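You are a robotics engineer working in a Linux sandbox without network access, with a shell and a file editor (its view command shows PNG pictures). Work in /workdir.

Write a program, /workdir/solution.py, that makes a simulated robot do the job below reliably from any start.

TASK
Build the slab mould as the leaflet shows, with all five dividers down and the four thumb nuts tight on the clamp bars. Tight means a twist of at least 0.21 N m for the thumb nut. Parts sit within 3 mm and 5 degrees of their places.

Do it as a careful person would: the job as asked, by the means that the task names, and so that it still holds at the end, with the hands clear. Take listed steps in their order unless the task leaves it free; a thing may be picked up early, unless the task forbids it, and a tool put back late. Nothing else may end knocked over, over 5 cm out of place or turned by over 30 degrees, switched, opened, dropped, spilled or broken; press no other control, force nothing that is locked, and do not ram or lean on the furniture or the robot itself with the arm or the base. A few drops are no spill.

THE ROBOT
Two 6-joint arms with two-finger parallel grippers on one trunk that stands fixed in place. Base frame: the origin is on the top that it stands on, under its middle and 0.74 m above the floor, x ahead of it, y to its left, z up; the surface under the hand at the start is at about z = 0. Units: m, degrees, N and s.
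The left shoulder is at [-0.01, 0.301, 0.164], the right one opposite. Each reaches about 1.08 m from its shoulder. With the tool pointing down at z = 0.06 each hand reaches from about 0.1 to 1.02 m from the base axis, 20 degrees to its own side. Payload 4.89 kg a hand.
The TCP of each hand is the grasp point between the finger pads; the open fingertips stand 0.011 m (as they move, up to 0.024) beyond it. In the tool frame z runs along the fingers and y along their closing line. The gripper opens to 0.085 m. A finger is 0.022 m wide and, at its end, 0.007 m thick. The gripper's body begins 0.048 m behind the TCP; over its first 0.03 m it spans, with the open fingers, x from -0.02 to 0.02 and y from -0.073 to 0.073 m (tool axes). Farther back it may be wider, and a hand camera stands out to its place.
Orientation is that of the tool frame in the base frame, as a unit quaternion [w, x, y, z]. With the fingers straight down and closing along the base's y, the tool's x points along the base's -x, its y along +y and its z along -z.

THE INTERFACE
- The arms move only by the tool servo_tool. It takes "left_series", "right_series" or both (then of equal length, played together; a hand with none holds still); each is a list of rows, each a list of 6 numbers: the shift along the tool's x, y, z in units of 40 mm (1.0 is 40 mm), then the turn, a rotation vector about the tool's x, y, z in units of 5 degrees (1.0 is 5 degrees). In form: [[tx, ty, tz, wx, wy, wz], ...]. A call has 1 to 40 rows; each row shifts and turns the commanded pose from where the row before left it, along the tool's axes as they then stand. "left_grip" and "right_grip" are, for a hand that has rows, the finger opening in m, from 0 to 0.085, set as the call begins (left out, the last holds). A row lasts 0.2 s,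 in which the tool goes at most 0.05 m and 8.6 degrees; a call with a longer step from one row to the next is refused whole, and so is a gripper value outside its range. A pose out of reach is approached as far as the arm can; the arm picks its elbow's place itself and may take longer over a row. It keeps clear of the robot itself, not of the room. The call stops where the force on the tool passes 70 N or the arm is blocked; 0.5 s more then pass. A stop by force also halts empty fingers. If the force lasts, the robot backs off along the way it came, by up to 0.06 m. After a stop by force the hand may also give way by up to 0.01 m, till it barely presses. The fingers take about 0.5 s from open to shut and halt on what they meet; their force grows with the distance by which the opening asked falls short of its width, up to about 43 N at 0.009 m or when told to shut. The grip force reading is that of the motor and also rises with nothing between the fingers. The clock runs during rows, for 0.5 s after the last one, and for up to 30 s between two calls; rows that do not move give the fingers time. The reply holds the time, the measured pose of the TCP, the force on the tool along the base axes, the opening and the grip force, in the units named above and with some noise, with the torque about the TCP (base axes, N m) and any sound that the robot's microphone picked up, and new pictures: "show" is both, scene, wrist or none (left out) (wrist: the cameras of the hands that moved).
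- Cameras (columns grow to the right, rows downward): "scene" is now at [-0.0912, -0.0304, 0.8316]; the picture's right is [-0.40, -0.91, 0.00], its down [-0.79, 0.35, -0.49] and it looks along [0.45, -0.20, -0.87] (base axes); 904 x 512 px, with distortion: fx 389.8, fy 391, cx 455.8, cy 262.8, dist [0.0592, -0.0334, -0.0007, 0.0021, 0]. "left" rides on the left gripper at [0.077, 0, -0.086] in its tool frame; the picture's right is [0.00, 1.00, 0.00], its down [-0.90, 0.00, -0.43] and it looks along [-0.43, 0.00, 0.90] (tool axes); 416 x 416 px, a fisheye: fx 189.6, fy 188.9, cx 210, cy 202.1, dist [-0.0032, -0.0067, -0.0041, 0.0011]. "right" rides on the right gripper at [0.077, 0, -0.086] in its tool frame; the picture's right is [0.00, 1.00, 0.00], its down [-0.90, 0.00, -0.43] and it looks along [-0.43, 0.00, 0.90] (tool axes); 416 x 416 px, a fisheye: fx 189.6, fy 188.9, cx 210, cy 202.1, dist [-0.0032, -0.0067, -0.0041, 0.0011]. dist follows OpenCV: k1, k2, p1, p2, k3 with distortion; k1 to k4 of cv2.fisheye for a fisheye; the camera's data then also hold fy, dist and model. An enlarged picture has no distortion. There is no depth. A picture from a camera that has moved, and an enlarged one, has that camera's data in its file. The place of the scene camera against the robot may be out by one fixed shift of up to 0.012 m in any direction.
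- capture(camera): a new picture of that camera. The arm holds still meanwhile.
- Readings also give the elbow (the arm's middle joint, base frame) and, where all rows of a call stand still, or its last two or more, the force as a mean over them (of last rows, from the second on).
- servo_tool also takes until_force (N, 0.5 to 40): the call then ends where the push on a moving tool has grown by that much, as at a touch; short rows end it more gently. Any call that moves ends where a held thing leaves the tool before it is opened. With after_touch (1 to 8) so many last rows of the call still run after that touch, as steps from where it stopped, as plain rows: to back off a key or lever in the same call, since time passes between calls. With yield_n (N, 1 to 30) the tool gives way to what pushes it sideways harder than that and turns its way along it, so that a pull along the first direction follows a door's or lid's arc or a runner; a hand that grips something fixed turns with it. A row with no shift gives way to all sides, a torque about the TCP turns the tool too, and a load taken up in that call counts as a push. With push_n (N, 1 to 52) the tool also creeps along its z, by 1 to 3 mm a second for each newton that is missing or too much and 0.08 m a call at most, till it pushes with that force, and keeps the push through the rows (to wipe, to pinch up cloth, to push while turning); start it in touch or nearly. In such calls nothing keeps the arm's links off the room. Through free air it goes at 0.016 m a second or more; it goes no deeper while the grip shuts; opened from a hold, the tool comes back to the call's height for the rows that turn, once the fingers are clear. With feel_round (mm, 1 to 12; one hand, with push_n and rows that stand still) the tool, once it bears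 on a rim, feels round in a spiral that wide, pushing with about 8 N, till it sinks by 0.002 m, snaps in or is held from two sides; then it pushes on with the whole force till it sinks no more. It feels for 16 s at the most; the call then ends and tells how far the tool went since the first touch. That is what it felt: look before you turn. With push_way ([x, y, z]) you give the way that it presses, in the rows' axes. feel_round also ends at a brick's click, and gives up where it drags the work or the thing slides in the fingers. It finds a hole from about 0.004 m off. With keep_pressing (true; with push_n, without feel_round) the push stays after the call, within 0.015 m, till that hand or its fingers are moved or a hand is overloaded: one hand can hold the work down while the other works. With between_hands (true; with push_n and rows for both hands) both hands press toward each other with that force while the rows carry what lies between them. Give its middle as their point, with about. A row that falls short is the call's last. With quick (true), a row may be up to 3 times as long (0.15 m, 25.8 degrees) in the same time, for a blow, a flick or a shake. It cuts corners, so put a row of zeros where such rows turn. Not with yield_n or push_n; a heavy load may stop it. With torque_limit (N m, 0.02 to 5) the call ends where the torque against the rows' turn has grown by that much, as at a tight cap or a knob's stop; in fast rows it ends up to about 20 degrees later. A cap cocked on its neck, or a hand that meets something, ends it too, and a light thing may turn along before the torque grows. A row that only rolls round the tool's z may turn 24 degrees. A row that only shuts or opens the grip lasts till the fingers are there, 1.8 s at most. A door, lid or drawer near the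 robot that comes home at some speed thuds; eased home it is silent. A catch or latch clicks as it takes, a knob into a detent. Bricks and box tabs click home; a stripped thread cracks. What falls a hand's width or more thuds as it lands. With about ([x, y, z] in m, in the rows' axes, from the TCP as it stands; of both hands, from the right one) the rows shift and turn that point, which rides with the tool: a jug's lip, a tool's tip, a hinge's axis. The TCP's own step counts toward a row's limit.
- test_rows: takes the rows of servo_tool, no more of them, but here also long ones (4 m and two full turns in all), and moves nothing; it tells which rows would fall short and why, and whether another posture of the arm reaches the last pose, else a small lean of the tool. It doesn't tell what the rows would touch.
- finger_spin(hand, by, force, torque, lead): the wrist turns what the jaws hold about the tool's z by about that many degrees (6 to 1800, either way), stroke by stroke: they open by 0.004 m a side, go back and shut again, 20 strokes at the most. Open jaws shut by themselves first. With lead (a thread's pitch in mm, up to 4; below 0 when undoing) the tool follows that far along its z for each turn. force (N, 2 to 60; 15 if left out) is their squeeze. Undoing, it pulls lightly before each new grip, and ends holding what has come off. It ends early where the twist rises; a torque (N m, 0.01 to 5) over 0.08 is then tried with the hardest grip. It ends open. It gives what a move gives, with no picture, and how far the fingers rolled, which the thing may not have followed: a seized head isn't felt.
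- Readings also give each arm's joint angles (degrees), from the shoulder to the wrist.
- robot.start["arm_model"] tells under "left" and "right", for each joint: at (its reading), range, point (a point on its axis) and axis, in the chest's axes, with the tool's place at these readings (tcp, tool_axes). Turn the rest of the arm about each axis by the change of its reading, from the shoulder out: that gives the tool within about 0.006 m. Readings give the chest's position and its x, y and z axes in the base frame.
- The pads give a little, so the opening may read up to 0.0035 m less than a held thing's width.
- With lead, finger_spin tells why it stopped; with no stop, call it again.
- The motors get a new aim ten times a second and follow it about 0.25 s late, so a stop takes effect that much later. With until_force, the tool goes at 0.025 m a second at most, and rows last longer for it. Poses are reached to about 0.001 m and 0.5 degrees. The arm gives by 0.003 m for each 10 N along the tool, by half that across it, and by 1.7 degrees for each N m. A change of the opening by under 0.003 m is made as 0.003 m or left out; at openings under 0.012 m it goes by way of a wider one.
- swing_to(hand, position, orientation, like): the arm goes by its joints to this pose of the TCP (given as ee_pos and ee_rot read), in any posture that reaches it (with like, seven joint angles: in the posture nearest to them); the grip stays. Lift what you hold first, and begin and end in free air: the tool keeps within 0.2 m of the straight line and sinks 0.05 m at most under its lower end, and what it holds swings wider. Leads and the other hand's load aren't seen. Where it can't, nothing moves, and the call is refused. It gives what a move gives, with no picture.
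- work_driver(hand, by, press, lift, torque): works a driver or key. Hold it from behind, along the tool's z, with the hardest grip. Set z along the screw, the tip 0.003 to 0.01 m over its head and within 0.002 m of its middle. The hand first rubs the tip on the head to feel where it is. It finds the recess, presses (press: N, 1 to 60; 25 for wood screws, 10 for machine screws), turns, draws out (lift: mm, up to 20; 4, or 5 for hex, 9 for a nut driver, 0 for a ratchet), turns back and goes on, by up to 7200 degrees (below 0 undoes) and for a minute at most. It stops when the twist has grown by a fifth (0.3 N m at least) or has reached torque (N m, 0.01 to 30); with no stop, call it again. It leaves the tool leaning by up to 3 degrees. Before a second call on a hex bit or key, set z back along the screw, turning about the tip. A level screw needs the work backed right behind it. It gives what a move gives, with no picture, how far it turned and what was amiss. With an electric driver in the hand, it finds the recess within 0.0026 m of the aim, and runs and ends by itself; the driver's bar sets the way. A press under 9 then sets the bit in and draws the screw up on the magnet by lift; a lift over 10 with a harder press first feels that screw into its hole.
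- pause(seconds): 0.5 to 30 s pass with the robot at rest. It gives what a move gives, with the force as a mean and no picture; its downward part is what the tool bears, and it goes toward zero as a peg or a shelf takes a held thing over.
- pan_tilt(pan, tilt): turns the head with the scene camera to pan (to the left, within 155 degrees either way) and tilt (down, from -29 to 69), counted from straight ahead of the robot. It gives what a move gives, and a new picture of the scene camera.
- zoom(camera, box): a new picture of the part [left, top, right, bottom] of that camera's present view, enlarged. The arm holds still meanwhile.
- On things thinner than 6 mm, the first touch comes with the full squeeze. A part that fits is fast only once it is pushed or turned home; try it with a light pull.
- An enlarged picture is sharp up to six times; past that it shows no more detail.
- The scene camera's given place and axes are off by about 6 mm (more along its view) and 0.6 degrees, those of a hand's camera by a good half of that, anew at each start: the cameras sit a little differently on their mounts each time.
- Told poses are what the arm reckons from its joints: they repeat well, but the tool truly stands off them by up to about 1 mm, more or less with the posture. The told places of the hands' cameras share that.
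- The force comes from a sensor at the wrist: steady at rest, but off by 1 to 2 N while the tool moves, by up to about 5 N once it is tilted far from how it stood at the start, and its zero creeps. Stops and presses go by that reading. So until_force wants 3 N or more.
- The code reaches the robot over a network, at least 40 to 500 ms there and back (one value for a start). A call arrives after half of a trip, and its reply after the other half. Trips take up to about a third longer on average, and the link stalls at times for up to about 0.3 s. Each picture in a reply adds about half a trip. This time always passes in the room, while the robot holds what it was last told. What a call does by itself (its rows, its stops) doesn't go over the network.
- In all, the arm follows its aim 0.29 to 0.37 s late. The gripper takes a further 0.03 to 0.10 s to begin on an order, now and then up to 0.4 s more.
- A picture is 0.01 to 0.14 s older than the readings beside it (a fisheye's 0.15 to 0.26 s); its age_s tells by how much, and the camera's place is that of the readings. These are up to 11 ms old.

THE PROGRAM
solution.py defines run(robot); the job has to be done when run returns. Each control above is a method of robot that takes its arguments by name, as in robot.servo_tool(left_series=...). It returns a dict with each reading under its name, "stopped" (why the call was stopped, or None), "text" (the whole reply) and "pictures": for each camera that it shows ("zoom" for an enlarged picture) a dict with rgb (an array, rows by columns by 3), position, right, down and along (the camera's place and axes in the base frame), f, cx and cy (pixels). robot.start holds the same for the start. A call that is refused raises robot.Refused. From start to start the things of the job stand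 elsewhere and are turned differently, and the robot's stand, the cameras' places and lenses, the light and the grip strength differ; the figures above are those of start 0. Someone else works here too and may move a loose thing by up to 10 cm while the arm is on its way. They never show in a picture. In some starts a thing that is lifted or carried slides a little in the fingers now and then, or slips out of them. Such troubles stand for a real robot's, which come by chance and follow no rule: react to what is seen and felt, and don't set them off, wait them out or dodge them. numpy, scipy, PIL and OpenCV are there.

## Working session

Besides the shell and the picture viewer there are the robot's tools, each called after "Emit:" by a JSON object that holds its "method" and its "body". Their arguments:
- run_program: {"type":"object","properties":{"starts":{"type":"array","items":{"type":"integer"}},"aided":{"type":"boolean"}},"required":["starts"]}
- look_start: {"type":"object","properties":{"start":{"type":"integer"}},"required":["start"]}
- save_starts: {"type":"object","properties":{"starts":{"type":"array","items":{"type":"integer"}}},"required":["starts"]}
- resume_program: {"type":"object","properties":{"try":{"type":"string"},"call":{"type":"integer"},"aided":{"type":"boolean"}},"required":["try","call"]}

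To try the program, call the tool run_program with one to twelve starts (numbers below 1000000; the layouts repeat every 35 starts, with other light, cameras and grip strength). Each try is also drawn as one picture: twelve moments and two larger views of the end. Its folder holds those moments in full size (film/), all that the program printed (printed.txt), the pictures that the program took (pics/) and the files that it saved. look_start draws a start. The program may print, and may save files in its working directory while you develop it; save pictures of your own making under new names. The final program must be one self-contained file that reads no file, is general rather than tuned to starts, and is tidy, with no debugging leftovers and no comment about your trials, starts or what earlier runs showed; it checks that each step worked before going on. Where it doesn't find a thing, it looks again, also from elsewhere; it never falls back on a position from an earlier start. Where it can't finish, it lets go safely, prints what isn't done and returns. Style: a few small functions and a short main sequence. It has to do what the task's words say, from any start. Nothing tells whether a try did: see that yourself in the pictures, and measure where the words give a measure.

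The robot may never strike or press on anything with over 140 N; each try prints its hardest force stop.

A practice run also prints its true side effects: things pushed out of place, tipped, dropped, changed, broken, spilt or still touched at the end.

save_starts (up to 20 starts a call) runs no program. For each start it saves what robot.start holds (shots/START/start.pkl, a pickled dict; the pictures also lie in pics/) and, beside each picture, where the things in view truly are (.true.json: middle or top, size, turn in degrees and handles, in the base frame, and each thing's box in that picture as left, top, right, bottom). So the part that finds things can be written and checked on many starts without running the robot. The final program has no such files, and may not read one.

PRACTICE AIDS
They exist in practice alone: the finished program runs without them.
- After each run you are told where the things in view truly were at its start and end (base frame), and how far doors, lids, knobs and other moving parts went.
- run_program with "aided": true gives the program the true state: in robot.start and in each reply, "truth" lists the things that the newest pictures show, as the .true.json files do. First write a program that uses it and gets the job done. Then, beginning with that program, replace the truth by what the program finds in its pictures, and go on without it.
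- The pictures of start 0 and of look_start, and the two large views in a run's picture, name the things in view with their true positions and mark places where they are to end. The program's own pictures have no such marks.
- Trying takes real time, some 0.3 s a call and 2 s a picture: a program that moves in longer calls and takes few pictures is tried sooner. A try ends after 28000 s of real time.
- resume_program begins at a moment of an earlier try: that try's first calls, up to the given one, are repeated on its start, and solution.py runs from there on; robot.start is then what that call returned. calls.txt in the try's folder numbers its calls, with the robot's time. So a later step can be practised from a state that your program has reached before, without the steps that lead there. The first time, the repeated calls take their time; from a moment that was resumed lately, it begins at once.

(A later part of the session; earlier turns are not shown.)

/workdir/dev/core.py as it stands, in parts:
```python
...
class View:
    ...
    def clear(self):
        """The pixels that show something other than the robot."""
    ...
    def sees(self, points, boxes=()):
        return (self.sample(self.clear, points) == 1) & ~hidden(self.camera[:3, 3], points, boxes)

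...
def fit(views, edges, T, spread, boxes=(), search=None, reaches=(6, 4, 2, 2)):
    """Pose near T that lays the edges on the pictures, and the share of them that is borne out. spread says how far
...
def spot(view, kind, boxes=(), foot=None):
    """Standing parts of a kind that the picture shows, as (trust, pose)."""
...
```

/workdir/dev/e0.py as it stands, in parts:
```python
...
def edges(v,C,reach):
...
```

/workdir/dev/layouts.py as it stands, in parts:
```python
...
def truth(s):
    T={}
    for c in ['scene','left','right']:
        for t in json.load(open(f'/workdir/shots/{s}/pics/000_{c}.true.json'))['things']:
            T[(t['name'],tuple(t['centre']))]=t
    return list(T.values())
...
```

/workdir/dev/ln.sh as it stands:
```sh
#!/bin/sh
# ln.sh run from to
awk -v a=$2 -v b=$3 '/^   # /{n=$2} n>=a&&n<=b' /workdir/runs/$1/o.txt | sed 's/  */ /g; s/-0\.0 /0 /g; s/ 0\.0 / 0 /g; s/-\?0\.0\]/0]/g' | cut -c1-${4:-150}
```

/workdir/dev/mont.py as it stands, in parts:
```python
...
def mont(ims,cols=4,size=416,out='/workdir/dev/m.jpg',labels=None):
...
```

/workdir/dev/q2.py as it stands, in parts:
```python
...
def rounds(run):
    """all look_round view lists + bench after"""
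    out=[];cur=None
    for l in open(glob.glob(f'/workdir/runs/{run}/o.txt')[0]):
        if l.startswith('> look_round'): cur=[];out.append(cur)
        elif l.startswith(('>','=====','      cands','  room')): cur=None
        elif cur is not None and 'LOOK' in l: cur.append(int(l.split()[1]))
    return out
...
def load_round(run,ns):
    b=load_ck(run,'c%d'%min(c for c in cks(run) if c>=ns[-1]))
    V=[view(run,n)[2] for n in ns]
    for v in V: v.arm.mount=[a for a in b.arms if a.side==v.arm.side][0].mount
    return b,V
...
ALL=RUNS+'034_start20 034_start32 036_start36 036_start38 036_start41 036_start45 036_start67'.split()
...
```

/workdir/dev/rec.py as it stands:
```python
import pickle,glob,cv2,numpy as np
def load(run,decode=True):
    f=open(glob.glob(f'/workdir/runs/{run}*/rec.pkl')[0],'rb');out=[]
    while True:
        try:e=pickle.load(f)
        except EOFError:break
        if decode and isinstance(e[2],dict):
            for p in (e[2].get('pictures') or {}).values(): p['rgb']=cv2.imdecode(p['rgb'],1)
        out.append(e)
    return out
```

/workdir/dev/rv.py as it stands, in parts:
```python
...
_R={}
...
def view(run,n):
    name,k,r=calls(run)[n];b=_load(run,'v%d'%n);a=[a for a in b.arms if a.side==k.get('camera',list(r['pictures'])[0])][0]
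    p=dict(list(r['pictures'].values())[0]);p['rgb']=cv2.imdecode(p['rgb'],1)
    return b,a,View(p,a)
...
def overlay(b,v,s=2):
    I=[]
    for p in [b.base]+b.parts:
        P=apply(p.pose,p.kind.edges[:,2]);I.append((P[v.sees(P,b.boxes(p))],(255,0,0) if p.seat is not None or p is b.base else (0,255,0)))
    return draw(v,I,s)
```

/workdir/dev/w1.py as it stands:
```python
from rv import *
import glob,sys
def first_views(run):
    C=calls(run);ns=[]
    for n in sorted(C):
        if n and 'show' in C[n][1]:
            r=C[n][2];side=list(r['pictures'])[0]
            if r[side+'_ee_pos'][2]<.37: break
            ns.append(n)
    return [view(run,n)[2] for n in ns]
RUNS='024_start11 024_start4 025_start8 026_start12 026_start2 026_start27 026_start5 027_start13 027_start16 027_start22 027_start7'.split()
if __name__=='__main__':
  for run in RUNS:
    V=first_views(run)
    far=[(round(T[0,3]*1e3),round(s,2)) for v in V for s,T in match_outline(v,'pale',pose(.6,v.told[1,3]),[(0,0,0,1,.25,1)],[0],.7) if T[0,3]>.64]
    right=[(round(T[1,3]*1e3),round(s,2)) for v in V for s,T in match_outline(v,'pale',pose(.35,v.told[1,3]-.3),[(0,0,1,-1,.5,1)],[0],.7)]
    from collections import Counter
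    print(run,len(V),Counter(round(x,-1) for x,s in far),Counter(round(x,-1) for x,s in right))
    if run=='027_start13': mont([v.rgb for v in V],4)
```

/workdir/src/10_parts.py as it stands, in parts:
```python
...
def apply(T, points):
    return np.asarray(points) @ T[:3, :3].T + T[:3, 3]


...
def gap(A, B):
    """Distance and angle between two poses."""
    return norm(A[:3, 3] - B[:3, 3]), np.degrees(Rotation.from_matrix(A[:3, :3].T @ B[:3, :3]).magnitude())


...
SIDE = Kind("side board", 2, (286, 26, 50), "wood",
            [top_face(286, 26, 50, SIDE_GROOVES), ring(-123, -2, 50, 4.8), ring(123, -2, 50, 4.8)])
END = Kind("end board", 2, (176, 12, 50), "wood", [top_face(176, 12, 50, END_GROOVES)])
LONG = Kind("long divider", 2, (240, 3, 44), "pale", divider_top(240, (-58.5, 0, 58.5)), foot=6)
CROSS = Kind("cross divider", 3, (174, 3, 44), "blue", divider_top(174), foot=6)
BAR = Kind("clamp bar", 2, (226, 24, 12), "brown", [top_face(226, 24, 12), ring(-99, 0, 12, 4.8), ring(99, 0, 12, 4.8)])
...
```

```bash
cd /workdir; python3 dev/sm.py 037_start61; grep -n -E "stock|room|base \[" runs/037_start61/o.txt | cut -c1-260 | head -24; dev/ln.sh 037_start61 84 108 140 | grep -v confirm
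```

```text
## 037_start61
  si@0 [look_round@0] si@31 [wiggle@46] si@57 [set_down@66] si@73 [slide@73] si@86 !90 a side board is not where it was seen; si@90 [look_round@90] nw si@106 !119 the side board is not in the fingers as it was; si@120 [put_aside@120] [set_down@120] si@127 
 en@153 en@182 lo@208 !222 a long divider is not where it was seen; lo@222 !235 a long divider is not where it was seen; lo@235 [look_round@235] nw lo@257 [slide@257] lo@269 [wiggle@294] [wiggle@296] !298 a long divider does not find its way in; lo@299 [put_aside@299] [set_down@299] lo@307 lo@345 [set_down@353] lo@360 [slide@360] lo@372 [slide@372] lo@384 [wiggle@409] 
 cr@420 cr@446 cr@472 cl@500 cl@524 [look_round@524] cl@550 #556 STOP the held thing left the tool; !557 the fingers did not close on a clamp bar; cl@558 !560 no grip on a clamp bar; cl@561 [recover@561] tNone [drag_clear@565] !565 no grip on a fallen clamp bar; cl@565 [recover@565] tNone [drag_clear@569] !569 no grip on a fallen clamp bar; cl@569 [recover@569] tNone [drag_clear@573] !573 no grip on a fallen clamp bar; cl@573 [recover@573] tNone [drag_clear@577] !577 no grip on a fallen clamp bar; cl@577 [recover@577] tNone [drag_clear@581] !581 no grip on a fallen clamp bar; cl@581 [recover@581] tNone [drag_clear@585] !585 no grip on a fallen clamp bar; cl@585 [recover@585] tNone [drag_clear@589] cl@594 [recover@594] tNone [drag_clear@598] !598 no grip on a fallen clamp bar; cl@598 [recover@598] tNone [drag_clear@604] !604 no grip on a fallen clamp bar; cl@604 [recover@604] tNone [drag_clear@610] !610 no grip on a fallen clamp bar; cl@610 [recover@610] tNone [drag_clear@614] !614 no grip on a fallen clamp bar; cl@614 [recover@614] tNone [drag_clear@618] !618 no grip on a fallen clamp bar; cl@618 [recover@618] tNone [drag_clear@622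] cl@627 [recover@627] tNone !637 the fingers did not close on a clamp bar; cl@638 [recover@638] tNone !646 the fingers met something beside a clamp bar; cl@647 [recover@647] tNone !655 the fingers met something beside a clamp bar; cl@656 [recover@656] tNone [drag_clear@660] cl@665 [recover@665] tNone [put_aside@676] [set_down@676] cl@683 [recover@683] tNone [put_aside@700] [set_down@700] cl@707 [recover@707] [look_round@717] !753 a fallen clamp bar is not to be seen; cl@753 [look_round@753] cl@781 
 th@807 th@834 th@864 th@899 ba@t Done. All boards, dividers and bars are down, and the four thumb nuts are tight. END t 2720.9 cpu 377
38:  room [541.0 -493.5 130.0 | 0.0 30.0 0.0] [636.0 -493.5 130.0 | 0.0 -8.7 0.0] [1192.0 0.0 0.0 | 0.0 0.0 0.0] [692.0 734.6 178.0 | 0.0 0.0 0.0] [0.0 -1465.4 0.0 | 0.0 0.0 0.0]
39:  base [258.2 -465.4 0.0 | 88.4 0.0 0.0] clutter 1923
40:  stock side board [394.4 -183.4 0.0 | -174.5 0.0 0.0] [433.6 354.9 0.0 | -89.9 0.0 0.0]
41:  stock end board [377.2 -70.7 0.0 | -159.1 0.0 0.0] [148.6 -145.5 0.0 | -12.5 0.0 0.0]
42:  stock long divider [290.3 -695.8 6.0 | -0.3 0.0 0.0] [290.6 -661.6 6.0 | -0.3 0.0 0.0]
43:  stock cross divider [288.9 -796.2 6.0 | -0.6 0.0 0.0] [288.9 -728.6 6.0 | -0.2 0.0 0.0] [288.8 -762.0 6.0 | -0.4 0.0 0.0]
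44:  stock clamp bar
45:  stock thumb nut [175.1 -87.6 0.0 | 0.0 0.0 0.0] [301.9 -274.6 0.0 | -0.0 0.0 0.0] [446.1 -816.4 0.0 | 0.0 0.0 0.0] [583.1 -802.4 0.0 | 0.0 0.0 0.0]
153:  room [541.0 -493.5 130.0 | 0.0 30.0 0.0] [636.0 -493.5 130.0 | 0.0 -8.7 0.0] [1192.0 0.0 0.0 | 0.0 0.0 0.0] [692.0 734.6 178.0 | 0.0 0.0 0.0] [0.0 -1465.4 0.0 | 0.0 0.0 0.0]
154:  base [316.2 -448.6 0.0 | 88.7 0.0 0.0] clutter 1476
155:  stock side board [114.2 -257.6 0.0 | -177.9 0.0 0.0]
156:  stock end board [147.9 -146.4 0.0 | -12.6 0.0 0.0] [377.4 -70.9 0.0 | -159.1 0.0 0.0]
157:  stock long divider [315.9 388.7 6.0 | -90.2 0.0 0.0] [242.4 388.6 6.0 | 90.3 0.0 0.0]
158:  stock cross divider
159:  stock clamp bar
160:  stock thumb nut [175.1 -87.7 0.0 | 0.0 0.0 0.0] [300.7 -200.2 0.0 | 0.0 0.0 0.0] [606.1 606.5 0.0 | -0.0 0.0 0.0]
388:  room [541.0 -493.5 130.0 | 0.0 30.0 0.0] [636.0 -493.5 130.0 | 0.0 -8.7 0.0] [1192.0 0.0 0.0 | 0.0 0.0 0.0] [692.0 734.6 178.0 | 0.0 0.0 0.0] [0.0 -1465.4 0.0 | 0.0 0.0 0.0]
389:  base [315.0 -448.7 0.0 | 89.0 0.0 0.0] clutter 1152
390:  stock side board
391:  stock end board
392:  stock long divider [290.4 -695.6 6.0 | -0.4 0.0 0.0] [290.0 -662.5 6.0 | -0.6 0.0 0.0]
393:  stock cross divider [290.6 -728.4 6.0 | -0.3 0.0 0.0] [290.2 -761.3 6.0 | -0.2 0.0 0.0] [288.5 -796.4 6.0 | 1.3 0.0 0.0]
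394:  stock clamp bar [276.5 -856.8 0.0 | -5.5 0.0 0.0]
395:  stock thumb nut [174.5 -88.6 0.0 | 0.0 0.0 0.0] [301.8 -202.2 0.0 | 0.0 0.0 0.0] [446.3 -819.6 0.0 | 0.0 0.0 0.0]
 # 84 t190 L 1 [416.0 -435.3 115.2 | -91.3 -11.9 -0.2] F 0.8 0.2 -1.2 M -0.08 0.09 -0.03 w40.3 
 # 85 t191 L 1 grip=0.06 [416.2 -427.7 154.6 | -91.3 -12.0 -0.2] F -0.3 -0.1 -0.2 M 0 -0.06 0 w60.8 
 # 86 t192 L 1 LOOK [416.1 -427.8 154.0 | -91.3 -11.9 -0.2] F -0.04 0.06 -0.58 M -0.05 0 -0.01 w60.8 
 mould 0.82 [316.2 -448.6 0 | 88.7 0 0] s0(0.8 -0.5 0.1)
===== side board call 86 t 192.0 cpu 31
> inspect grip 0.9 left side board[433.6 354.9 0 | -89.9 0 0] hand[-3.5 0 54.4 | 0 -12.0 0] o40
 # 87 t200 L 25 grip=0.06 [432.2 376.0 138.8 | -89.6 -12.2 0] F 0.2 0.4 -0.2 M -0.08 -0.01 0.01 w60.8 
 # 88 t201 L 1 LOOK [432.1 375.9 138.6 | -89.7 -12.1 -0.1] F 0.13 0.41 -0.2 M -0.07 -0.02 0.02 w60.8 
 # 89 t203 L 4 grip=0.085 [432.9 403.6 270.3 | -90.1 -11.7 0] F -1.1 -0.2 -0.3 M 0.02 -0.17 0.02 w85.1 
 # 90 t204 L 1 LOOK [433.1 403.8 270.2 | -90.1 -11.7 -0.2] F -1.03 -0.08 -0.33 M 0.02 -0.16 0.01 w85.1 
!! TROUBLE a side board is not where it was seen
> back_off
===== side board call 90 t 204.2 cpu 34
> look_round
 # 91 t208 L 12 grip=0.085 [433.8 403.3 380.2 | -0.1 0.1 0.5] F -1.2 -0.6 -1.0 M 0.1 -0.17 -0.03 w85.1 
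 # 92 t209 L 1 LOOK [433.9 403.3 380.1 | -0.2 0.2 0.5] F -0.98 -0.66 -1.01 M 0.12 -0.11 -0.02 w85.1 
 # 93 t212 R 9 grip=0.085 [61.3 -118.4 379.5 | -0.5 -0.1 -0.2] F 0.4 -0.1 0.3 M 0.01 0.05 0 w84.8 
 # 94 t213 R 1 LOOK [61.3 -118.4 379.6 | -0.3 -0.2 -0.2] F 0.49 -0.17 0.55 M 0.04 0.1 0 w84.8 
 # 95 t217 L 12 grip=0.085 [318.7 -29.6 377.5 | -0.2 0.1 0.3] F -0.5 -0.1 -0.4 M 0.01 -0.04 0 w85.1 
 # 96 t218 L 1 LOOK [319.1 -29.2 377.6 | -0.2 0.1 0.3] F -0.41 0.09 -0.66 M -0.03 -0.02 0 w85.1 
 # 97 t220 L 5 grip=0.085 [460.2 122.2 380.7 | 0.3 -0.2 -0.1] F -0.6 -0.4 0.3 M 0.07 -0.11 0 w85.1 
 # 98 t221 L 1 LOOK [459.9 121.7 380.6 | 0.3 -0.3 0.1] F -0.91 -0.24 0.09 M 0.02 -0.13 -0.01 w85.1 
 # 99 t223 L 5 grip=0.085 [318.9 251.0 379.8 | 0.3 -0.3 -0.2] F -0.5 -0.2 -0.4 M 0.05 -0.08 0.03 w85.1 
 # 100 t224 L 1 LOOK [319.3 250.8 380.0 | 0.3 -0.2 0] F -0.43 -0.28 -0.43 M 0.06 -0.06 0.01 w85.1 
 # 101 t226 L 5 grip=0.085 [439.6 391.9 380.8 | 0.2 -0.1 -0.3] F -0.6 -1.0 -0.3 M 0.14 -0.1 0 w85.1 
 # 102 t227 L 1 LOOK [439.2 391.5 380.4 | 0.3 -0.2 0] F -0.44 -0.54 -0.46 M 0.06 -0.06 -0.01 w85.1 
 # 103 t230 R 8 grip=0.085 [350.3 -62.1 379.6 | 0.2 0.5 -0.1] F -0.1 -0.2 0.7 M 0.04 -0.04 0 w84.8 
 # 104 t231 R 1 LOOK [350.1 -62.2 379.5 | 0.2 0.2 -0.2] F -0.08 -0.32 0.55 M 0.02 -0.05 0.01 w84.8 
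 # 105 t233 R 5 grip=0.085 [470.3 -211.8 379.7 | 0.2 0.3 0.1] F 0.2 0.1 0.6 M -0.03 0.02 0 w84.8 
 # 106 t234 R 1 LOOK [470.2 -211.7 379.7 | 0.2 0.2 -0.1] F 0.11 0.24 0.52 M -0.02 0 0.01 w84.8 
!! TROUBLE the right arm has no free way
 room [541.0 -493.5 130.0 | 0 30.0 0] [636.0 -493.5 130.0 | 0 -8.7 0] [1192.0 0 0.0 | 0 0.0 0] [692.0 734.6 178.0 | 0 0.0 0] [0.0 -1465.4 0 
 base [316.2 -448.6 0 | 88.7 0 0] clutter 1476
 stock side board [114.2 -257.6 0 | -177.9 0 0]
 stock end board [147.9 -146.4 0 | -12.6 0 0] [377.4 -70.9 0 | -159.1 0 0]
 stock long divider [315.9 388.7 6.0 | -90.2 0 0] [242.4 388.6 6.0 | 90.3 0 0]
 stock cross divider
 stock clamp bar
 stock thumb nut [175.1 -87.7 0 | 0 0.0 0] [300.7 -200.2 0 | 0 0.0 0] [606.1 606.5 0 | 0 0 0]
===== side board call 106 t 234.2 cpu 49
> inspect grip 1.0 left side board[114.2 -257.6 0 | -177.9 0 0] hand[-3.5 0 54.4 | 0 -12.0 0] o40
 # 107 t252 R 10 [162.5 -137.6 620.0 | 50.1 0 0.1] F 0.2 0 0.2 M 0 0.03 0 w84.8 
 # 108 t257 L 24 grip=0.06 [136.8 -257.6 137.9 | -177.8 -11.8 0.1] F 0.1 1.0 -0.7 M -0.14 0.03 0.05 w60.5 
```

```bash
cd /workdir; cat dev/q2.py dev/rv.py; cat dev/layouts.py | head -40
```

```text
from w1 import *
from layouts import truth
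import re
def rounds(run):
    """all look_round view lists + bench after"""
    out=[];cur=None
    for l in open(glob.glob(f'/workdir/runs/{run}/o.txt')[0]):
        if l.startswith('> look_round'): cur=[];out.append(cur)
        elif l.startswith(('>','=====','      cands','  room')): cur=None
        elif cur is not None and 'LOOK' in l: cur.append(int(l.split()[1]))
    return out
def cks(run): return [int(l.split('call')[1].split()[0]) for l in open(f'/workdir/runs/{run}/o.txt') if l.startswith('=====')]
def load_round(run,ns):
    b=load_ck(run,'c%d'%min(c for c in cks(run) if c>=ns[-1]))
    V=[view(run,n)[2] for n in ns]
    for v in V: v.arm.mount=[a for a in b.arms if a.side==v.arm.side][0].mount
    return b,V
def lumpiness(views,T,boxes):
    points=T[:3,3]+np.array(list(itertools.product((0,-.002,.002),(0,-.002,.002),(KNOB,))))
    seen=[v.sees(points[:1],boxes)[0] for v in views]
    return (sum(roundness(v,points) for v,s in zip(views,seen) if s)/(sum(seen)+1)+np.zeros(9)).max(),sum(seen)
ALL=RUNS+'034_start20 034_start32 036_start36 036_start38 036_start41 036_start45 036_start67'.split()
if __name__=='__main__':
  for run in ALL[int(sys.argv[1])::2]:
    s=int(run.split('start')[1])%35
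    tr=[t['centre'][:2] for t in truth(s) if t['name']=='thumb nut']+[[.672,-.781]]*(s==32)
    for ns in rounds(run)[:(3 if run[:3]=='036' else 1)]:
        b,V=load_round(run,ns)
        b.parts=[p for p in b.parts if p.kind is not NUT or p.seat is not None]
        out=[]
        for T in sightings(V,NUT,b.boxes()):
            d=min(norm(T[:2,3]-t) for t in tr);l,n=lumpiness(V,T,b.boxes())
            out.append('%s%.2f/%d c%.0f%s'%('T' if d<.015 else 'F',l,n,b.from_clutter(T[:3,3]+[0,0,.01])*1e3,'' if d<.015 else str((T[:2,3]*1e3).round().astype(int))))
        print(run,ns[0],*out,sep=' | ',flush=True)
from core import *
from core import _load,_e6 as e6;load_ck=_load
from rec import load
from mont import mont
np.set_printoptions(precision=3,suppress=True,linewidth=170)
_R={}
def calls(run):
    if run not in _R:
        R=load(run,False);n=R[0][1].get('call',0);_R[run]={n+i:e for i,e in enumerate(R)}
    return _R[run]
def view(run,n):
    name,k,r=calls(run)[n];b=_load(run,'v%d'%n);a=[a for a in b.arms if a.side==k.get('camera',list(r['pictures'])[0])][0]
    p=dict(list(r['pictures'].values())[0]);p['rgb']=cv2.imdecode(p['rgb'],1)
    return b,a,View(p,a)
def draw(v,items,s=2):
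    im=cv2.resize(v.rgb,None,fx=s,fy=s,interpolation=cv2.INTER_CUBIC)
    for P,c in items:
        for u in v.project(P): cv2.circle(im,tuple(np.int32(np.clip((u+.5)*s-.5,-1e4,1e4)*8)),7,c,-1,cv2.LINE_AA,3)
    return im
def overlay(b,v,s=2):
    I=[]
    for p in [b.base]+b.parts:
        P=apply(p.pose,p.kind.edges[:,2]);I.append((P[v.sees(P,b.boxes(p))],(255,0,0) if p.seat is not None or p is b.base else (0,255,0)))
    return draw(v,I,s)
import json,glob,numpy as np,cv2,pickle
def truth(s):
    T={}
    for c in ['scene','left','right']:
        for t in json.load(open(f'/workdir/shots/{s}/pics/000_{c}.true.json'))['things']:
            T[(t['name'],tuple(t['centre']))]=t
    return list(T.values())
if __name__=='__main__':
    ims=[]
    for s in range(35):
        T=truth(s)
        from collections import Counter
        d=pickle.load(open(f'/workdir/shots/{s}/start.pkl','rb'))
        b=[t for t in T if 'base' in t['name']][0]
        print(s,len(T),b['centre'],b['yaw'],sorted(set((t['name'],tuple(t['size']),t['tilt']) for t in T)) if s==0 else len(set((t['name'],tuple(t['size']),t['tilt']) for t in T+truth(0))),d['left_ee_pos'],d['right_ee_pos'],d['head pan, tilt'],d['chest position'],d['pictures']['scene']['position'])
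        im=np.full((240,360,3),255,np.uint8)
        P=lambda x,y:(int(120-y*250),int(225-x*250))
        for t in T:
            c=t['centre'];a=np.radians(t['yaw']);u=np.array([np.cos(a),np.sin(a)]);v=np.array([-u[1],u[0]])
            pts=[P(*(np.array(c[:2])+i*u*t['size'][0]/2+j*v*t['size'][1]/2)) for i,j in[(1,1),(1,-1),(-1,-1),(-1,1)]]
            col={'sl':(0,0,0),'si':(0,128,255),'en':(0,200,0),'cl':(0,0,160),'lo':(128,128,128),'cr':(255,0,0),'th':(255,0,255)}.get(t['name'][:2],(0,255,255))
            cv2.polylines(im,[np.array(pts)],True,col,1)
        cv2.circle(im,P(.06,.42),18,(0,0,0));cv2.circle(im,P(.06,-.42),18,(0,0,0));cv2.circle(im,P(0,0),3,(0,0,0))
        cv2.putText(im,str(s),(5,20),0,.6,(0,0,0));cv2.rectangle(im,(0,0),(359,239),(200,200,200))
        ims.append(im)
    cv2.imwrite('/workdir/dev/layouts.png',np.vstack([np.hstack(ims[i*5:i*5+5]) for i in range(7)]))
```

```bash
cd /workdir/dev; cat w1.py | head -20; ls ../runs | tr '\n' ' '; cat > q5.py <<'EOF'
from q2 import *
import pickle,os
def groups(views,kind,boxes):
    G=[]
    for trust,T in sorted((f for v in views for f in spot(v,kind,boxes)),key=lambda f:-f[0]):
        for first,tr in G:
            if gap(first,T)[0]<.015: tr.append(trust);break
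        else: G.append((T,[trust]))
    return G
A=ALL+[os.path.basename(d) for d in sorted(glob.glob('/workdir/runs/037*'))]
if __name__=='__main__':
  out={}
  for run in A[::-1][int(sys.argv[1])::2]:
    ns=rounds(run)[0];b,V=load_round(run,ns)
    D={}
    for k in (SIDE,END,BAR,LONG,CROSS):
        D[k.name]=[]
        for T,tr in groups(V,k,b.room):
            if tr[0]<.35: continue
            sh=[]
            for v in V:
                P=apply(T,k.edges[:,2])
                if v.sees(P,b.room).mean()>.6 and (v.told[2,3])/norm(v.told[:3,3]-T[:3,3])>.7: sh.append(fit([v],k.edges,T,dict(x=.002,y=.002,yaw=.5),b.room,reaches=(2,2))[1])
            S,j=fit(V,k.edges,T,dict(x=.005,y=.005,yaw=2,z=.02),b.room)
            D[k.name].append((T,tr,sh,S,j))
    out[run]=(b.base.pose,D);print(run,flush=True)
    import rv;rv._R.clear()
    pickle.dump(out,open('q5_%s.pkl'%sys.argv[1],'wb'))
EOF
(python3 q5.py 0 > q5_0.log 2>&1 &); (python3 q5.py 1 > q5_1.log 2>&1 &) ; cd ..; python3 dev/sm.py 037_start70 037_start80 037_start102 037_start56
```

```text
from rv import *
import glob,sys
def first_views(run):
    C=calls(run);ns=[]
    for n in sorted(C):
        if n and 'show' in C[n][1]:
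            r=C[n][2];side=list(r['pictures'])[0]
            if r[side+'_ee_pos'][2]<.37: break
            ns.append(n)
    return [view(run,n)[2] for n in ns]
RUNS='024_start11 024_start4 025_start8 026_start12 026_start2 026_start27 026_start5 027_start13 027_start16 027_start22 027_start7'.split()
if __name__=='__main__':
  for run in RUNS:
    V=first_views(run)
    far=[(round(T[0,3]*1e3),round(s,2)) for v in V for s,T in match_outline(v,'pale',pose(.6,v.told[1,3]),[(0,0,0,1,.25,1)],[0],.7) if T[0,3]>.64]
    right=[(round(T[1,3]*1e3),round(s,2)) for v in V for s,T in match_outline(v,'pale',pose(.35,v.told[1,3]-.3),[(0,0,1,-1,.5,1)],[0],.7)]
    from collections import Counter
    print(run,len(V),Counter(round(x,-1) for x,s in far),Counter(round(x,-1) for x,s in right))
    if run=='027_start13': mont([v.rgb for v in V],4)
002_start1 004_start0 005_start0 006_start0 007_start0 008_start0 009_start1 010_start26 011_start16 011_start22 011_start25 011_start26 011_start3 011_start9 012_start26 013_start0 013_start14 013_start6 014_start22 015_start7 016_start7 017_start7 018_start7 019_start7 020_start7 021_start7 022_start7 023_start7 024_start11 024_start12 024_start2 024_start4 025_start12 025_start13 025_start2 025_start5 025_start8 026_start12 026_start2 026_start27 026_start5 027_start13 027_start16 027_start22 027_start7 028_start16 029_start16 030_start16 031_start13 032_start13 033_start27 034_start20 034_start32 035_start20 036_start35 036_start36 036_start38 036_start41 036_start45 036_start67 037_start102 037_start44 037_start49 037_start50 037_start56 037_start58 037_start61 037_start69 037_start70 037_start80 038_start69 039_start44 040_start69 ## 037_start70
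  si@0 [look_round@0] si@36 si@65 [slide@65] si@77 [slide@77] si@89 [wiggle@108] en@118 en@143 
 lo@167 lo@201 cr@235 [wiggle@252] [wiggle@256] cr@266 cr@294 cl@322 [wiggle@341] cl@351 [wiggle@368] [wiggle@372] 
 th@382 th@410 !414 a thumb nut is not where it was seen; th@414 th@443 [slide@443] th@456 th@485 [look_round@485] th@511 [slide@511] th@524 nw th@524 nw th@524 nw th@524 nw th@524 nw th@524 !526 a thumb nut is not where it was seen; th@527 [look_round@527] th@552 
 ba@t Done. All boards, dividers and bars are down, and the four thumb nuts are tight. END t 1632.8 cpu 443
## 037_start80
  si@0 [look_round@0] si@33 si@62 en@87 [slide@87] en@100 [wiggle@118] [wiggle@121] en@131 [slide@131] en@143 
 lo@169 lo@207 cr@243 cr@269 cr@295 cl@323 !328 the fingers met something beside a clamp bar; cl@329 cl@356 [slide@356] cl@368 !368 no grip on a clamp bar; cl@368 [recover@368] [look_round@378] !406 a fallen clamp bar is not to be seen; cl@406 [look_round@406] cl@434 [wiggle@453] [wiggle@456] 
 th@466 th@494 th@524 th@554 ba@t Done. All boards, dividers and bars are down, and the four thumb nuts are tight. END t 1780.6 cpu 119
## 037_start102
  si@0 [look_round@0] si@31 si@58 [slide@58] si@70 [set_down@79] si@86 [slide@86] si@98 
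 en@126 en@150 lo@174 [slide@174] lo@187 [slide@187] lo@200 !213 a long divider is not where it was seen; lo@213 lo@247 [look_round@247] lo@275 [wiggle@300] 
 cr@311 [wiggle@330] cr@341 [wiggle@360] [wiggle@362] cr@373 cl@401 cl@425 #433 STOP the held thing left the tool; !433 the right arm was stopped on its way (stopped in row 2 (righ; cl@435 [recover@435] tNone #450 STOP the held thing left the tool; !450 the right arm was stopped on its way (stopped in row 1 (righ; cl@452 [recover@452] tNone cl@462 
 th@488 th@515 th@542 !548 a thumb nut has moved; th@549 th@579 [set_down@587] th@594 
 ba@t Done. All boards, dividers and bars are down, and the four thumb nuts are tight. END t 1875.1 cpu 150
## 037_start56
  si@0 [look_round@0] nw !16 the right hand cannot look at the base; si@16 [look_round@16] nw !30 the right hand cannot look at the base; si@30 [look_round@30] nw !44 the right hand cannot look at the base; si@44 [look_round@44] nw !60 the right hand cannot look at the base; si@60 [look_round@60] nw !74 the right hand cannot look at the base; si@74 [look_round@74] nw !88 the right hand cannot look at the base; si@88 [look_round@88] nw !102 the right hand cannot look at the base; si@102 [look_round@102] nw !122 the right hand cannot look at the base; si@122 [look_round@122] nw si@151 si@175 [slide@175] si@187 [wiggle@202] 
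 en@213 en@237 lo@261 lo@299 [wiggle@329] cr@340 cr@366 cr@394 cl@424 cl@448 [wiggle@464] 
 th@475 th@502 th@531 th@562 [set_down@570] th@577 ba@t Done. All boards, dividers and bars are down, and the four thumb nuts are tight. END t 1880.3 cpu 141
```

```bash
cd /workdir; dev/ln.sh 037_start56 0 17 120 | cut -d'F' -f1; echo; dev/ln.sh 037_start70 408 415 130; dev/ln.sh 037_start70 510 528 200 | grep -v "^ # 51[2-9]"; grep "stock thumb" runs/037_start70/o.txt; cd dev; python3 -c "
from layouts import truth
for s in (0,10,32): print(s,[(t['name'][:5],t['centre'][:2],t['yaw']) for t in truth(s) if t['name'][:2] in ('th','cl','sl')])"
```

```text
===== side board call 0 t 0 cpu 0
> look_round
 # 1 t1 L 2 grip=0.085 [465.6 -90.0 380.4 | 0.1 0 0] 
 # 2 t2 L 1 LOOK [465.7 -90.1 380.1 | 0.1 0 0] 
 # 3 t4 R 1 grip=0.085 [315.9 -464.0 379.7 | 0.2 -0.1 -0.2] 
 # 4 t5 R 1 LOOK [315.9 -464.0 379.6 | 0.2 0 -0.1] 
 # 5 t7 L 4 grip=0.085 [319.9 0.7 380.2 | 0.1 -0.1 -0.1] 
 # 6 t8 L 1 LOOK [320.1 0.4 380.2 | 0.1 0 0] 
 # 7 t10 L 5 grip=0.085 [460.2 150.4 379.7 | 0 0.1 -0.2] 
 # 8 t11 L 1 LOOK [459.8 149.9 379.6 | 0.1 0 0] 
 # 9 t13 L 5 grip=0.085 [320.3 280.1 380.0 | 0.1 -0.2 -0.2] 
 # 10 t14 L 1 LOOK [320.7 279.9 380.1 | 0.1 0 0] 
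 # 11 t17 L 5 grip=0.085 [441.1 420.3 380.3 | 0.1 0.1 -0.2] 
 # 12 t18 L 1 LOOK [441.0 420.1 380.2 | 0.1 0 0] 
!! TROUBLE the right arm has no free way
!! TROUBLE the right arm has no free way
!! TROUBLE the right arm has no free way
!! TROUBLE the right arm has no free way
!! TROUBLE the right arm has no free way
!! TROUBLE the right arm has no free way
 # 13 t22 R 3 grip=0.085 [389.6 -570.4 379.6 | 0.2 0.1 0.1] 
 # 14 t23 R 1 LOOK [389.5 -570.3 379.5 | 0.2 0 -0.1] 
 # 15 t25 R 1 grip=0.085 [349.5 -578.9 379.5 | 0.2 -0.2 -0.1] 
 # 16 t26 R 1 LOOK [349.8 -578.9 379.4 | 0.2 0 -0.1] 
> calibrate right
!! TROUBLE the right arm has no free way
!! TROUBLE the right arm has no free way
!! TROUBLE the right arm has no free way
!! TROUBLE the right arm has no free way
!! TROUBLE the right arm has no free way
!! TROUBLE the right arm has no free way
!! TROUBLE the right arm has no free way
!! TROUBLE the right arm has no free way
!! TROUBLE the right arm has no free way
!! TROUBLE the right arm has no free way
!! TROUBLE the right arm has no free way
!! TROUBLE the right arm has no free way
!! TROUBLE the right arm has no free way
!! TROUBLE the right arm has no free way
!! TROUBLE the right arm has no free way
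!! TROUBLE the right arm has no free way
!! TROUBLE the right arm has no free way
!! TROUBLE the right arm has no free way
!! TROUBLE the right arm has no free way
!! TROUBLE the right arm has no free way
!! TROUBLE the right arm has no free way
!! TROUBLE the right arm has no free way
!! TROUBLE the right arm has no free way
!! TROUBLE the right arm has no free way
!! TROUBLE the right arm has no free way
!! TROUBLE the right arm has no free way
!! TROUBLE the right arm has no free way
!! TROUBLE the right hand cannot look at the base
> back_off
===== side board call 16 t 25.7 cpu 14
> look_round
 # 17 t36 L 1 grip=0.085 [440.9 420.2 380.2 | 0.1 0 0] 

 # 408 t818 R 1 [397.2 -105.3 118.5 | 15.2 0.6 0.1] F 0.19 -0.03 0.84 M 0 0.02 0.02 w0.0 
excess -0.3
 # 409 t819 R 3 grip=0.06 [397.0 -105.5 183.4 | 15.2 0.5 0.1] F 0.2 0.8 0.3 M -0.07 0.03 0 w60.5 
 # 410 t820 R 1 LOOK [397.4 -105.6 183.4 | 15.2 0.5 0.1] F 0.14 0.88 0.06 M -0.04 0 0.0 w60.5 
 mould 0.95 [334.8 -254.0 0 | -74.3 0 0] s0(0.0 -0.2 -0.2) s1(-0.5 -0.8 0.1) l1(0.0 -0.5 0.6) l0(0.0 -1.2 0.5) e0(1.3 1.5 -0.4) e1
===== thumb nut call 410 t 819.6 cpu 87
> inspect grip 0.1 right thumb nut[633.4 -642.0 0 | 0 0 0] hand[0.0 0 29.0 | -30.0 0 0] o44
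 # 411 t825 R 19 grip=0.06 [632.9 -643.0 114.4 | -30.1 0.2 -0.1] F 0.4 0.8 0 M -0.09 0.07 0.01 w60.5 
 # 412 t826 R 1 LOOK [632.8 -643.0 114.5 | -30.1 0.1 0] F 0.43 0.77 0.23 M -0.11 0.05 0.01 w60.5 
 confirm thumb nut[506.6 -609.3 0 | 0 0.0 0] 0.97
 confirm thumb nut[633.4 -642.0 0 | 0 0 0] 0.65
 # 413 t827 R 4 grip=0.085 [632.0 -642.6 249.5 | -30.3 0 0] F 0.8 0.4 0.2 M -0.05 0.1 -0.02 w85.0 
 # 414 t828 R 1 LOOK [632.1 -642.6 249.3 | -30.3 0.1 0] F 0.72 0.53 0.05 M -0.09 0.07 -0.02 w85.0 
 confirm thumb nut[506.0 -609.7 0 | 0 0.0 0] 0.97
 confirm thumb nut[642.6 -651.1 0 | 0 0 0] 0.70
 confirm thumb nut[642.6 -651.1 0 | 0 0 0] 0.70
!! TROUBLE a thumb nut is not where it was seen
> back_off
===== thumb nut call 414 t 828.0 cpu 88
> inspect grip 0.1 right thumb nut[506.0 -609.7 0 | 0 0.0 0] hand[0.0 0 29.0 | -45.0 0 0] o44
 # 415 t830 R 5 grip=0.06 [505.0 -609.4 114.1 | -45.3 -0.1 0] F -0.1 0.4 0.4 M -0.02 -0.01 0.01 w60.5 
 # 510 t1283 R 3 grip=0.085 [469.9 -671.8 380.4 | -0.2 0.5 -0.1] F 0 0.9 0.5 M -0.1 0 0.02 w84.6 
 # 511 t1284 R 1 LOOK [469.7 -671.8 380.3 | -0.2 0.1 0] F -0.08 0.79 0.29 M -0.12 -0.01 0.02 w84.6 
 room [582.1 -306.5 130.0 | 4.0 30.0 0] [676.8 -299.9 130.0 | 4.0 -8.7 0] [601.0 809.8 130.0 | 0 30.0 0] [696.0 809.8 130.0 | 0 -8.7 0] [1242.0 0 0.0 | 0 0.0 0] [742.0 954.4 178.0 | 0 0.0 0] [0.0 -129
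 base [333.6 -253.7 0 | -75.4 0 0] clutter 1489
 stock side board
 stock end board
 stock long divider
 stock cross divider
 stock clamp bar
 stock thumb nut [291.4 751.6 0 | 0 0 0]
===== thumb nut call 511 t 1283.5 cpu 115
> slide grip 0.7 left side board[239.9 -278.3 16.0 | -75.0 0 0] hand[29.0 0 53.0 | 0 0.0 0] o40 [348.6 -253.7 0 | -75.4 0 0]
 mould 0.94 [333.6 -254.9 0 | -75.4 0 0] s0(0.2 -0.2 0.4) s1(-0.1 -0.7 0.0) l1(0.0 -0.7 0.6) l0(0.0 -1.6 0.6) e0(1.3 1.5 -0.4) e1(1.2 -0.3 0.0)
 # 520 t1330 L 2 until_force=35 [257.9 -307.9 69.9 | -74.6 0 -0.2] F -10.0 -0.9 0 M -0.17 0.09 0.27 w26.1 
 # 521 t1331 L 1 grip=0.04 [257.9 -308.0 69.9 | -74.6 0 -0.3] F 0.03 0.57 -0.39 M -0.06 0 0.0 w40.6 
 # 522 t1332 L 1 [262.0 -306.2 114.4 | -75.0 0 0] F 0.9 0.6 -0.4 M -0.05 0.13 -0.02 w40.6 
 # 523 t1334 L 1 grip=0.06 [261.7 -306.8 154.3 | -75.0 0.1 0.1] F 0.5 0.3 -0.5 M 0 0.09 -0.02 w60.8 
 # 524 t1335 L 1 LOOK [261.7 -306.8 154.3 | -75.0 0.1 0.1] F 0.48 0.35 -0.47 M -0.02 0.05 -0.02 w60.8 
 mould 0.94 [343.2 -253.7 0 | -74.6 0 0] s0(0.2 -0.1 0.3) s1(0.0 -0.6 0.1) l1(0.0 -0.8 0.6) l0(0.0 -1.6 0.6) e0(1.3 1.5 -0.4) e1(1.2 -0.3 0.0)
===== thumb nut call 524 t 1334.6 cpu 124
> move_aside thumb nut[291.4 751.6 0 | 0 0 0]
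> inspect grip 1.6 left thumb nut[291.4 751.6 0 | 0 0 0] hand[0.0 0 29.0 | 75.0 0 0] o44
!! TROUBLE the left arm has no free way
> back_off
===== thumb nut call 524 t 1334.6 cpu 171
> move_aside thumb nut[291.4 751.6 0 | 0 0 0]
> inspect grip 1.6 left thumb nut[291.4 751.6 0 | 0 0 0] hand[0.0 0 29.0 | 75.0 0 0] o44
!! TROUBLE the left arm has no free way
> back_off
===== thumb nut call 524 t 1334.6 cpu 220
> move_aside thumb nut[291.4 751.6 0 | 0 0 0]
> inspect grip 1.6 left thumb nut[291.4 751.6 0 | 0 0 0] hand[0.0 0 29.0 | 75.0 0 0] o44
!! TROUBLE the left arm has no free way
> back_off
===== thumb nut call 524 t 1334.6 cpu 269
> move_aside thumb nut[291.4 751.6 0 | 0 0 0]
> inspect grip 1.6 left thumb nut[291.4 751.6 0 | 0 0 0] hand[0.0 0 29.0 | 75.0 0 0] o44
!! TROUBLE the left arm has no free way
> back_off
===== thumb nut call 524 t 1334.6 cpu 318
> move_aside thumb nut[291.4 751.6 0 | 0 0 0]
> inspect grip 1.6 left thumb nut[291.4 751.6 0 | 0 0 0] hand[0.0 0 29.0 | 75.0 0 0] o44
!! TROUBLE the left arm has no free way
> back_off
===== thumb nut call 524 t 1334.6 cpu 365
> move_aside thumb nut[291.4 751.6 0 | 0 0 0]
> inspect grip 1.6 left thumb nut[291.4 751.6 0 | 0 0 0] hand[0.0 0 29.0 | 75.0 0 0] o44
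 # 525 t1372 L 34 grip=0.06 [290.6 750.5 115.7 | 75.0 0.2 0.1] F 0.5 0.3 0.1 M 0 0.06 -0.01 w60.5 
 # 526 t1373 L 1 LOOK [290.7 750.7 115.8 | 75.0 -0.1 0.1] F 0.42 0.54 0.1 M -0.03 0.05 0 w60.5 
 confirm thumb nut[291.4 751.6 0 | 0 0 0] 0.50
!! TROUBLE a thumb nut is not where it was seen
> back_off
 # 527 t1375 L 1 until_force=15 [290.2 750.8 149.4 | 75.0 -0.1 0.1] F 0.6 0.2 -0.5 M 0 0.09 -0.02 w60.8 
===== thumb nut call 527 t 1375.2 cpu 415
> look_round
 # 528 t1377 R 6 grip=0.085 [290.4 -227.1 380.2 | -0.3 -0.1 -0.1] F 0.3 1.1 0.7 M -0.13 0.03 0.02 w84.6 
  stock thumb nut [398.5 87.4 0.0 | -0.0 0.0 0.0] [503.7 -610.3 0.0 | -0.0 0.0 0.0] [602.3 157.6 0.0 | -0.0 0.0 0.0] [633.4 -642.0 0.0 | -0.0 0.0 0.0]
  stock thumb nut [291.4 751.6 0.0 | -0.0 0.0 0.0]
  stock thumb nut [633.2 -641.6 0.0 | 0.0 0.0 0.0]
0 [('slab ', [0.321, -0.245], -82.0), ('clamp', [0.346, -0.649], -3.0), ('clamp', [0.27, -0.707], -176.0), ('thumb', [0.604, 0.158], 44.0), ('thumb', [0.399, 0.088], -107.0), ('thumb', [0.506, -0.609], -79.0), ('thumb', [0.636, -0.641], -128.0)]
10 [('slab ', [0.319, -0.456], -90.0), ('clamp', [0.286, -0.848], -4.0), ('clamp', [0.189, -0.911], 173.0), ('thumb', [0.501, -0.125], 80.0), ('thumb', [0.368, -0.054], 114.0), ('thumb', [0.489, -0.724], 97.0), ('thumb', [0.594, -0.789], 95.0)]
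32 [('slab ', [0.286, -0.451], -6.0), ('clamp', [0.357, -0.842], 0.0), ('clamp', [0.249, -0.888], 1.0), ('thumb', [0.525, -0.065], 120.0), ('thumb', [0.445, -0.079], -115.0), ('thumb', [0.509, -0.798], -137.0)]
```

```bash
cd /workdir/dev; cat mont.py; python3 -c "
from rv import *
ims=[]
for run,n in (('037_start70',412),('037_start70',414),('037_start70',526),('037_start80',325),('037_start80',328),('037_start61',222)):
    b,a,v=view(run,n);ims.append(overlay(b,v,1))
mont(ims,3)
"; cd ..; dev/ln.sh 037_start80 323 329 150; grep "stock clamp" runs/037_start80/o.txt;  dev/ln.sh 037_start102 208 213 150; grep "stock long" runs/037_start102/o.txt
```

```text
import sys,pickle,cv2,numpy as np
def mont(ims,cols=4,size=416,out='/workdir/dev/m.jpg',labels=None):
    T=[]
    for i,im in enumerate(ims):
        s=size/max(im.shape[:2]); im=cv2.resize(im,None,fx=s,fy=s,interpolation=cv2.INTER_AREA if s<1 else cv2.INTER_CUBIC) if abs(s-1)>1e-6 else im.copy()
        if im.ndim==2: im=np.dstack([im]*3)
        c=np.zeros((size,size,3),np.uint8);c[:im.shape[0],:im.shape[1]]=im[:size,:size]
        cv2.putText(c,str(labels[i] if labels is not None else i),(3,16),0,.5,(255,0,0),2);T.append(c)
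    while len(T)%cols:T.append(np.zeros_like(T[0]))
    cv2.imwrite(out,np.vstack([np.hstack(T[i:i+cols]) for i in range(0,len(T),cols)])[...,::-1],[cv2.IMWRITE_JPEG_QUALITY,92])
if __name__=='__main__':
    import glob
    run=glob.glob(f'/workdir/runs/{sys.argv[1]}*')[0]
    idx=eval(sys.argv[2]); cols=int(sys.argv[3]) if len(sys.argv)>3 else 4; size=int(sys.argv[4]) if len(sys.argv)>4 else 416
    idx=[i for i in idx if glob.glob(f'{run}/pics/{i:03d}_*.png')]
    mont([cv2.imread(glob.glob(f'{run}/pics/{i:03d}_*.png')[0])[...,::-1] for i in idx],cols,size,labels=list(idx))
 # 323 t620 R 1 LOOK [340.4 -466.4 148.6 | 5.2 0.1 -0.1] F -0.6 -0.17 0.26 M 0.01 -0.02 0 w60.7 
 mould 0.96 [337.6 -410.7 0 | -85.5 0 0] s1(0.8 0.2 -0.2) s0(0.4 -0.7 -0.0) l1(0.0 0 0.0) l0(0 -0.9 -0.0) e1(-1.0 0.5 0.7) e0(1.3 0.1 0.4)
===== clamp bar call 323 t 619.5 cpu 56
> inspect grip 0.3 right clamp bar[284.4 -848.1 0 | -4.1 0 0] hand[0.0 0 27.5 | 0 0.0 0] o38
 # 324 t626 R 17 grip=0.06 [283.4 -848.5 112.0 | -4.0 0.3 0.1] F -0.3 -0.3 0.8 M 0.04 -0.03 0.01 w60.4 
 # 325 t627 R 1 LOOK [283.3 -848.3 112.2 | -4.0 0.2 0] F -0.23 -0.39 0.75 M 0.08 -0.02 0.01 w60.7 
 confirm clamp bar[286.0 -847.2 0 | -4.1 0 0] 1.00
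> take grip 0.3 right clamp bar[286.0 -847.2 0 | -4.1 0 0] hand[0.0 0 27.5 | 0 0.0 0] o38
 # 326 t630 R 2 grip=0.038 [285.3 -847.1 67.1 | -4.1 0.2 0] F -0.1 0 0.3 M 0.01 -0.02 0.02 w37.6 
 # 327 t632 R 1 until_force=6 [285.2 -847.7 34.5 | -4.0 0.2 -0.1] F 0 -0.6 1.4 M 0.07 0.01 0.01 w37.6 STOP touch 
 # 328 t633 R 1 LOOK [285.2 -847.7 34.5 | -4.1 0.2 -0.1] F -0.03 -0.81 1.38 M 0.09 0 0.0 w37.6 
!! TROUBLE the fingers met something beside a clamp bar
> back_off
 # 329 t639 R 3 until_force=15 [285.3 -846.9 149.7 | -4.0 0.2 -0.1] F -0.4 -0.4 -0.2 M 0.06 -0.05 0.01 w37.6 
===== clamp bar call 329 t 639.2 cpu 59
> inspect grip 0.9 right clamp bar[286.0 -847.2 0 | -4.1 0 0] hand[29.0 0 27.5 | 0 0.0 0] o38
  stock clamp bar [284.4 -848.1 0.0 | -4.1 0.0 0.0] [306.7 -296.7 0.0 | 0.9 0.0 0.0]
  stock clamp bar [187.9 -910.7 0.0 | -7.3 0.0 0.0]
 # 208 zoom {'1.03 times; it has an f, cx and cy of its own': ''}
 # 209 zoom {'1.92 times; it has an f, cx and cy of its own': ''}
> inspect grip 0.7 left long divider[354.8 365.7 6.0 | -89.8 0 0] hand[0.0 0 47.0 | 180.0 0 0] o17
 # 210 t377 L 18 grip=0.06 [353.3 365.9 139.1 | 90.6 0.2 0] F -0.2 -0.2 -0.5 M 0.02 -0.05 0 w60.9 
 # 211 t378 L 1 LOOK [353.2 365.7 139.0 | 90.6 0.2 0] F -0.36 -0.07 -0.44 M 0.02 -0.07 0 w60.5 
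 # 212 t379 L 4 grip=0.085 [354.0 365.8 272.7 | 90.2 0.1 -0.2] F -0.3 -0.3 -1.2 M 0.04 -0.07 -0.01 w85.3 
 # 213 t380 L 1 LOOK [354.2 365.9 272.6 | 90.2 0.2 0] F -0.35 -0.27 -1.18 M 0.05 -0.08 -0.03 w85.3 
!! TROUBLE a long divider is not where it was seen
> back_off
===== long divider call 213 t 380.2 cpu 60
> survey end board
  stock long divider [354.8 365.7 6.0 | -89.8 0.0 0.0] [232.5 -671.3 6.0 | -14.3 0.0 0.0]
  stock long divider [241.8 -638.2 6.0 | -14.3 0.0 0.0]
```

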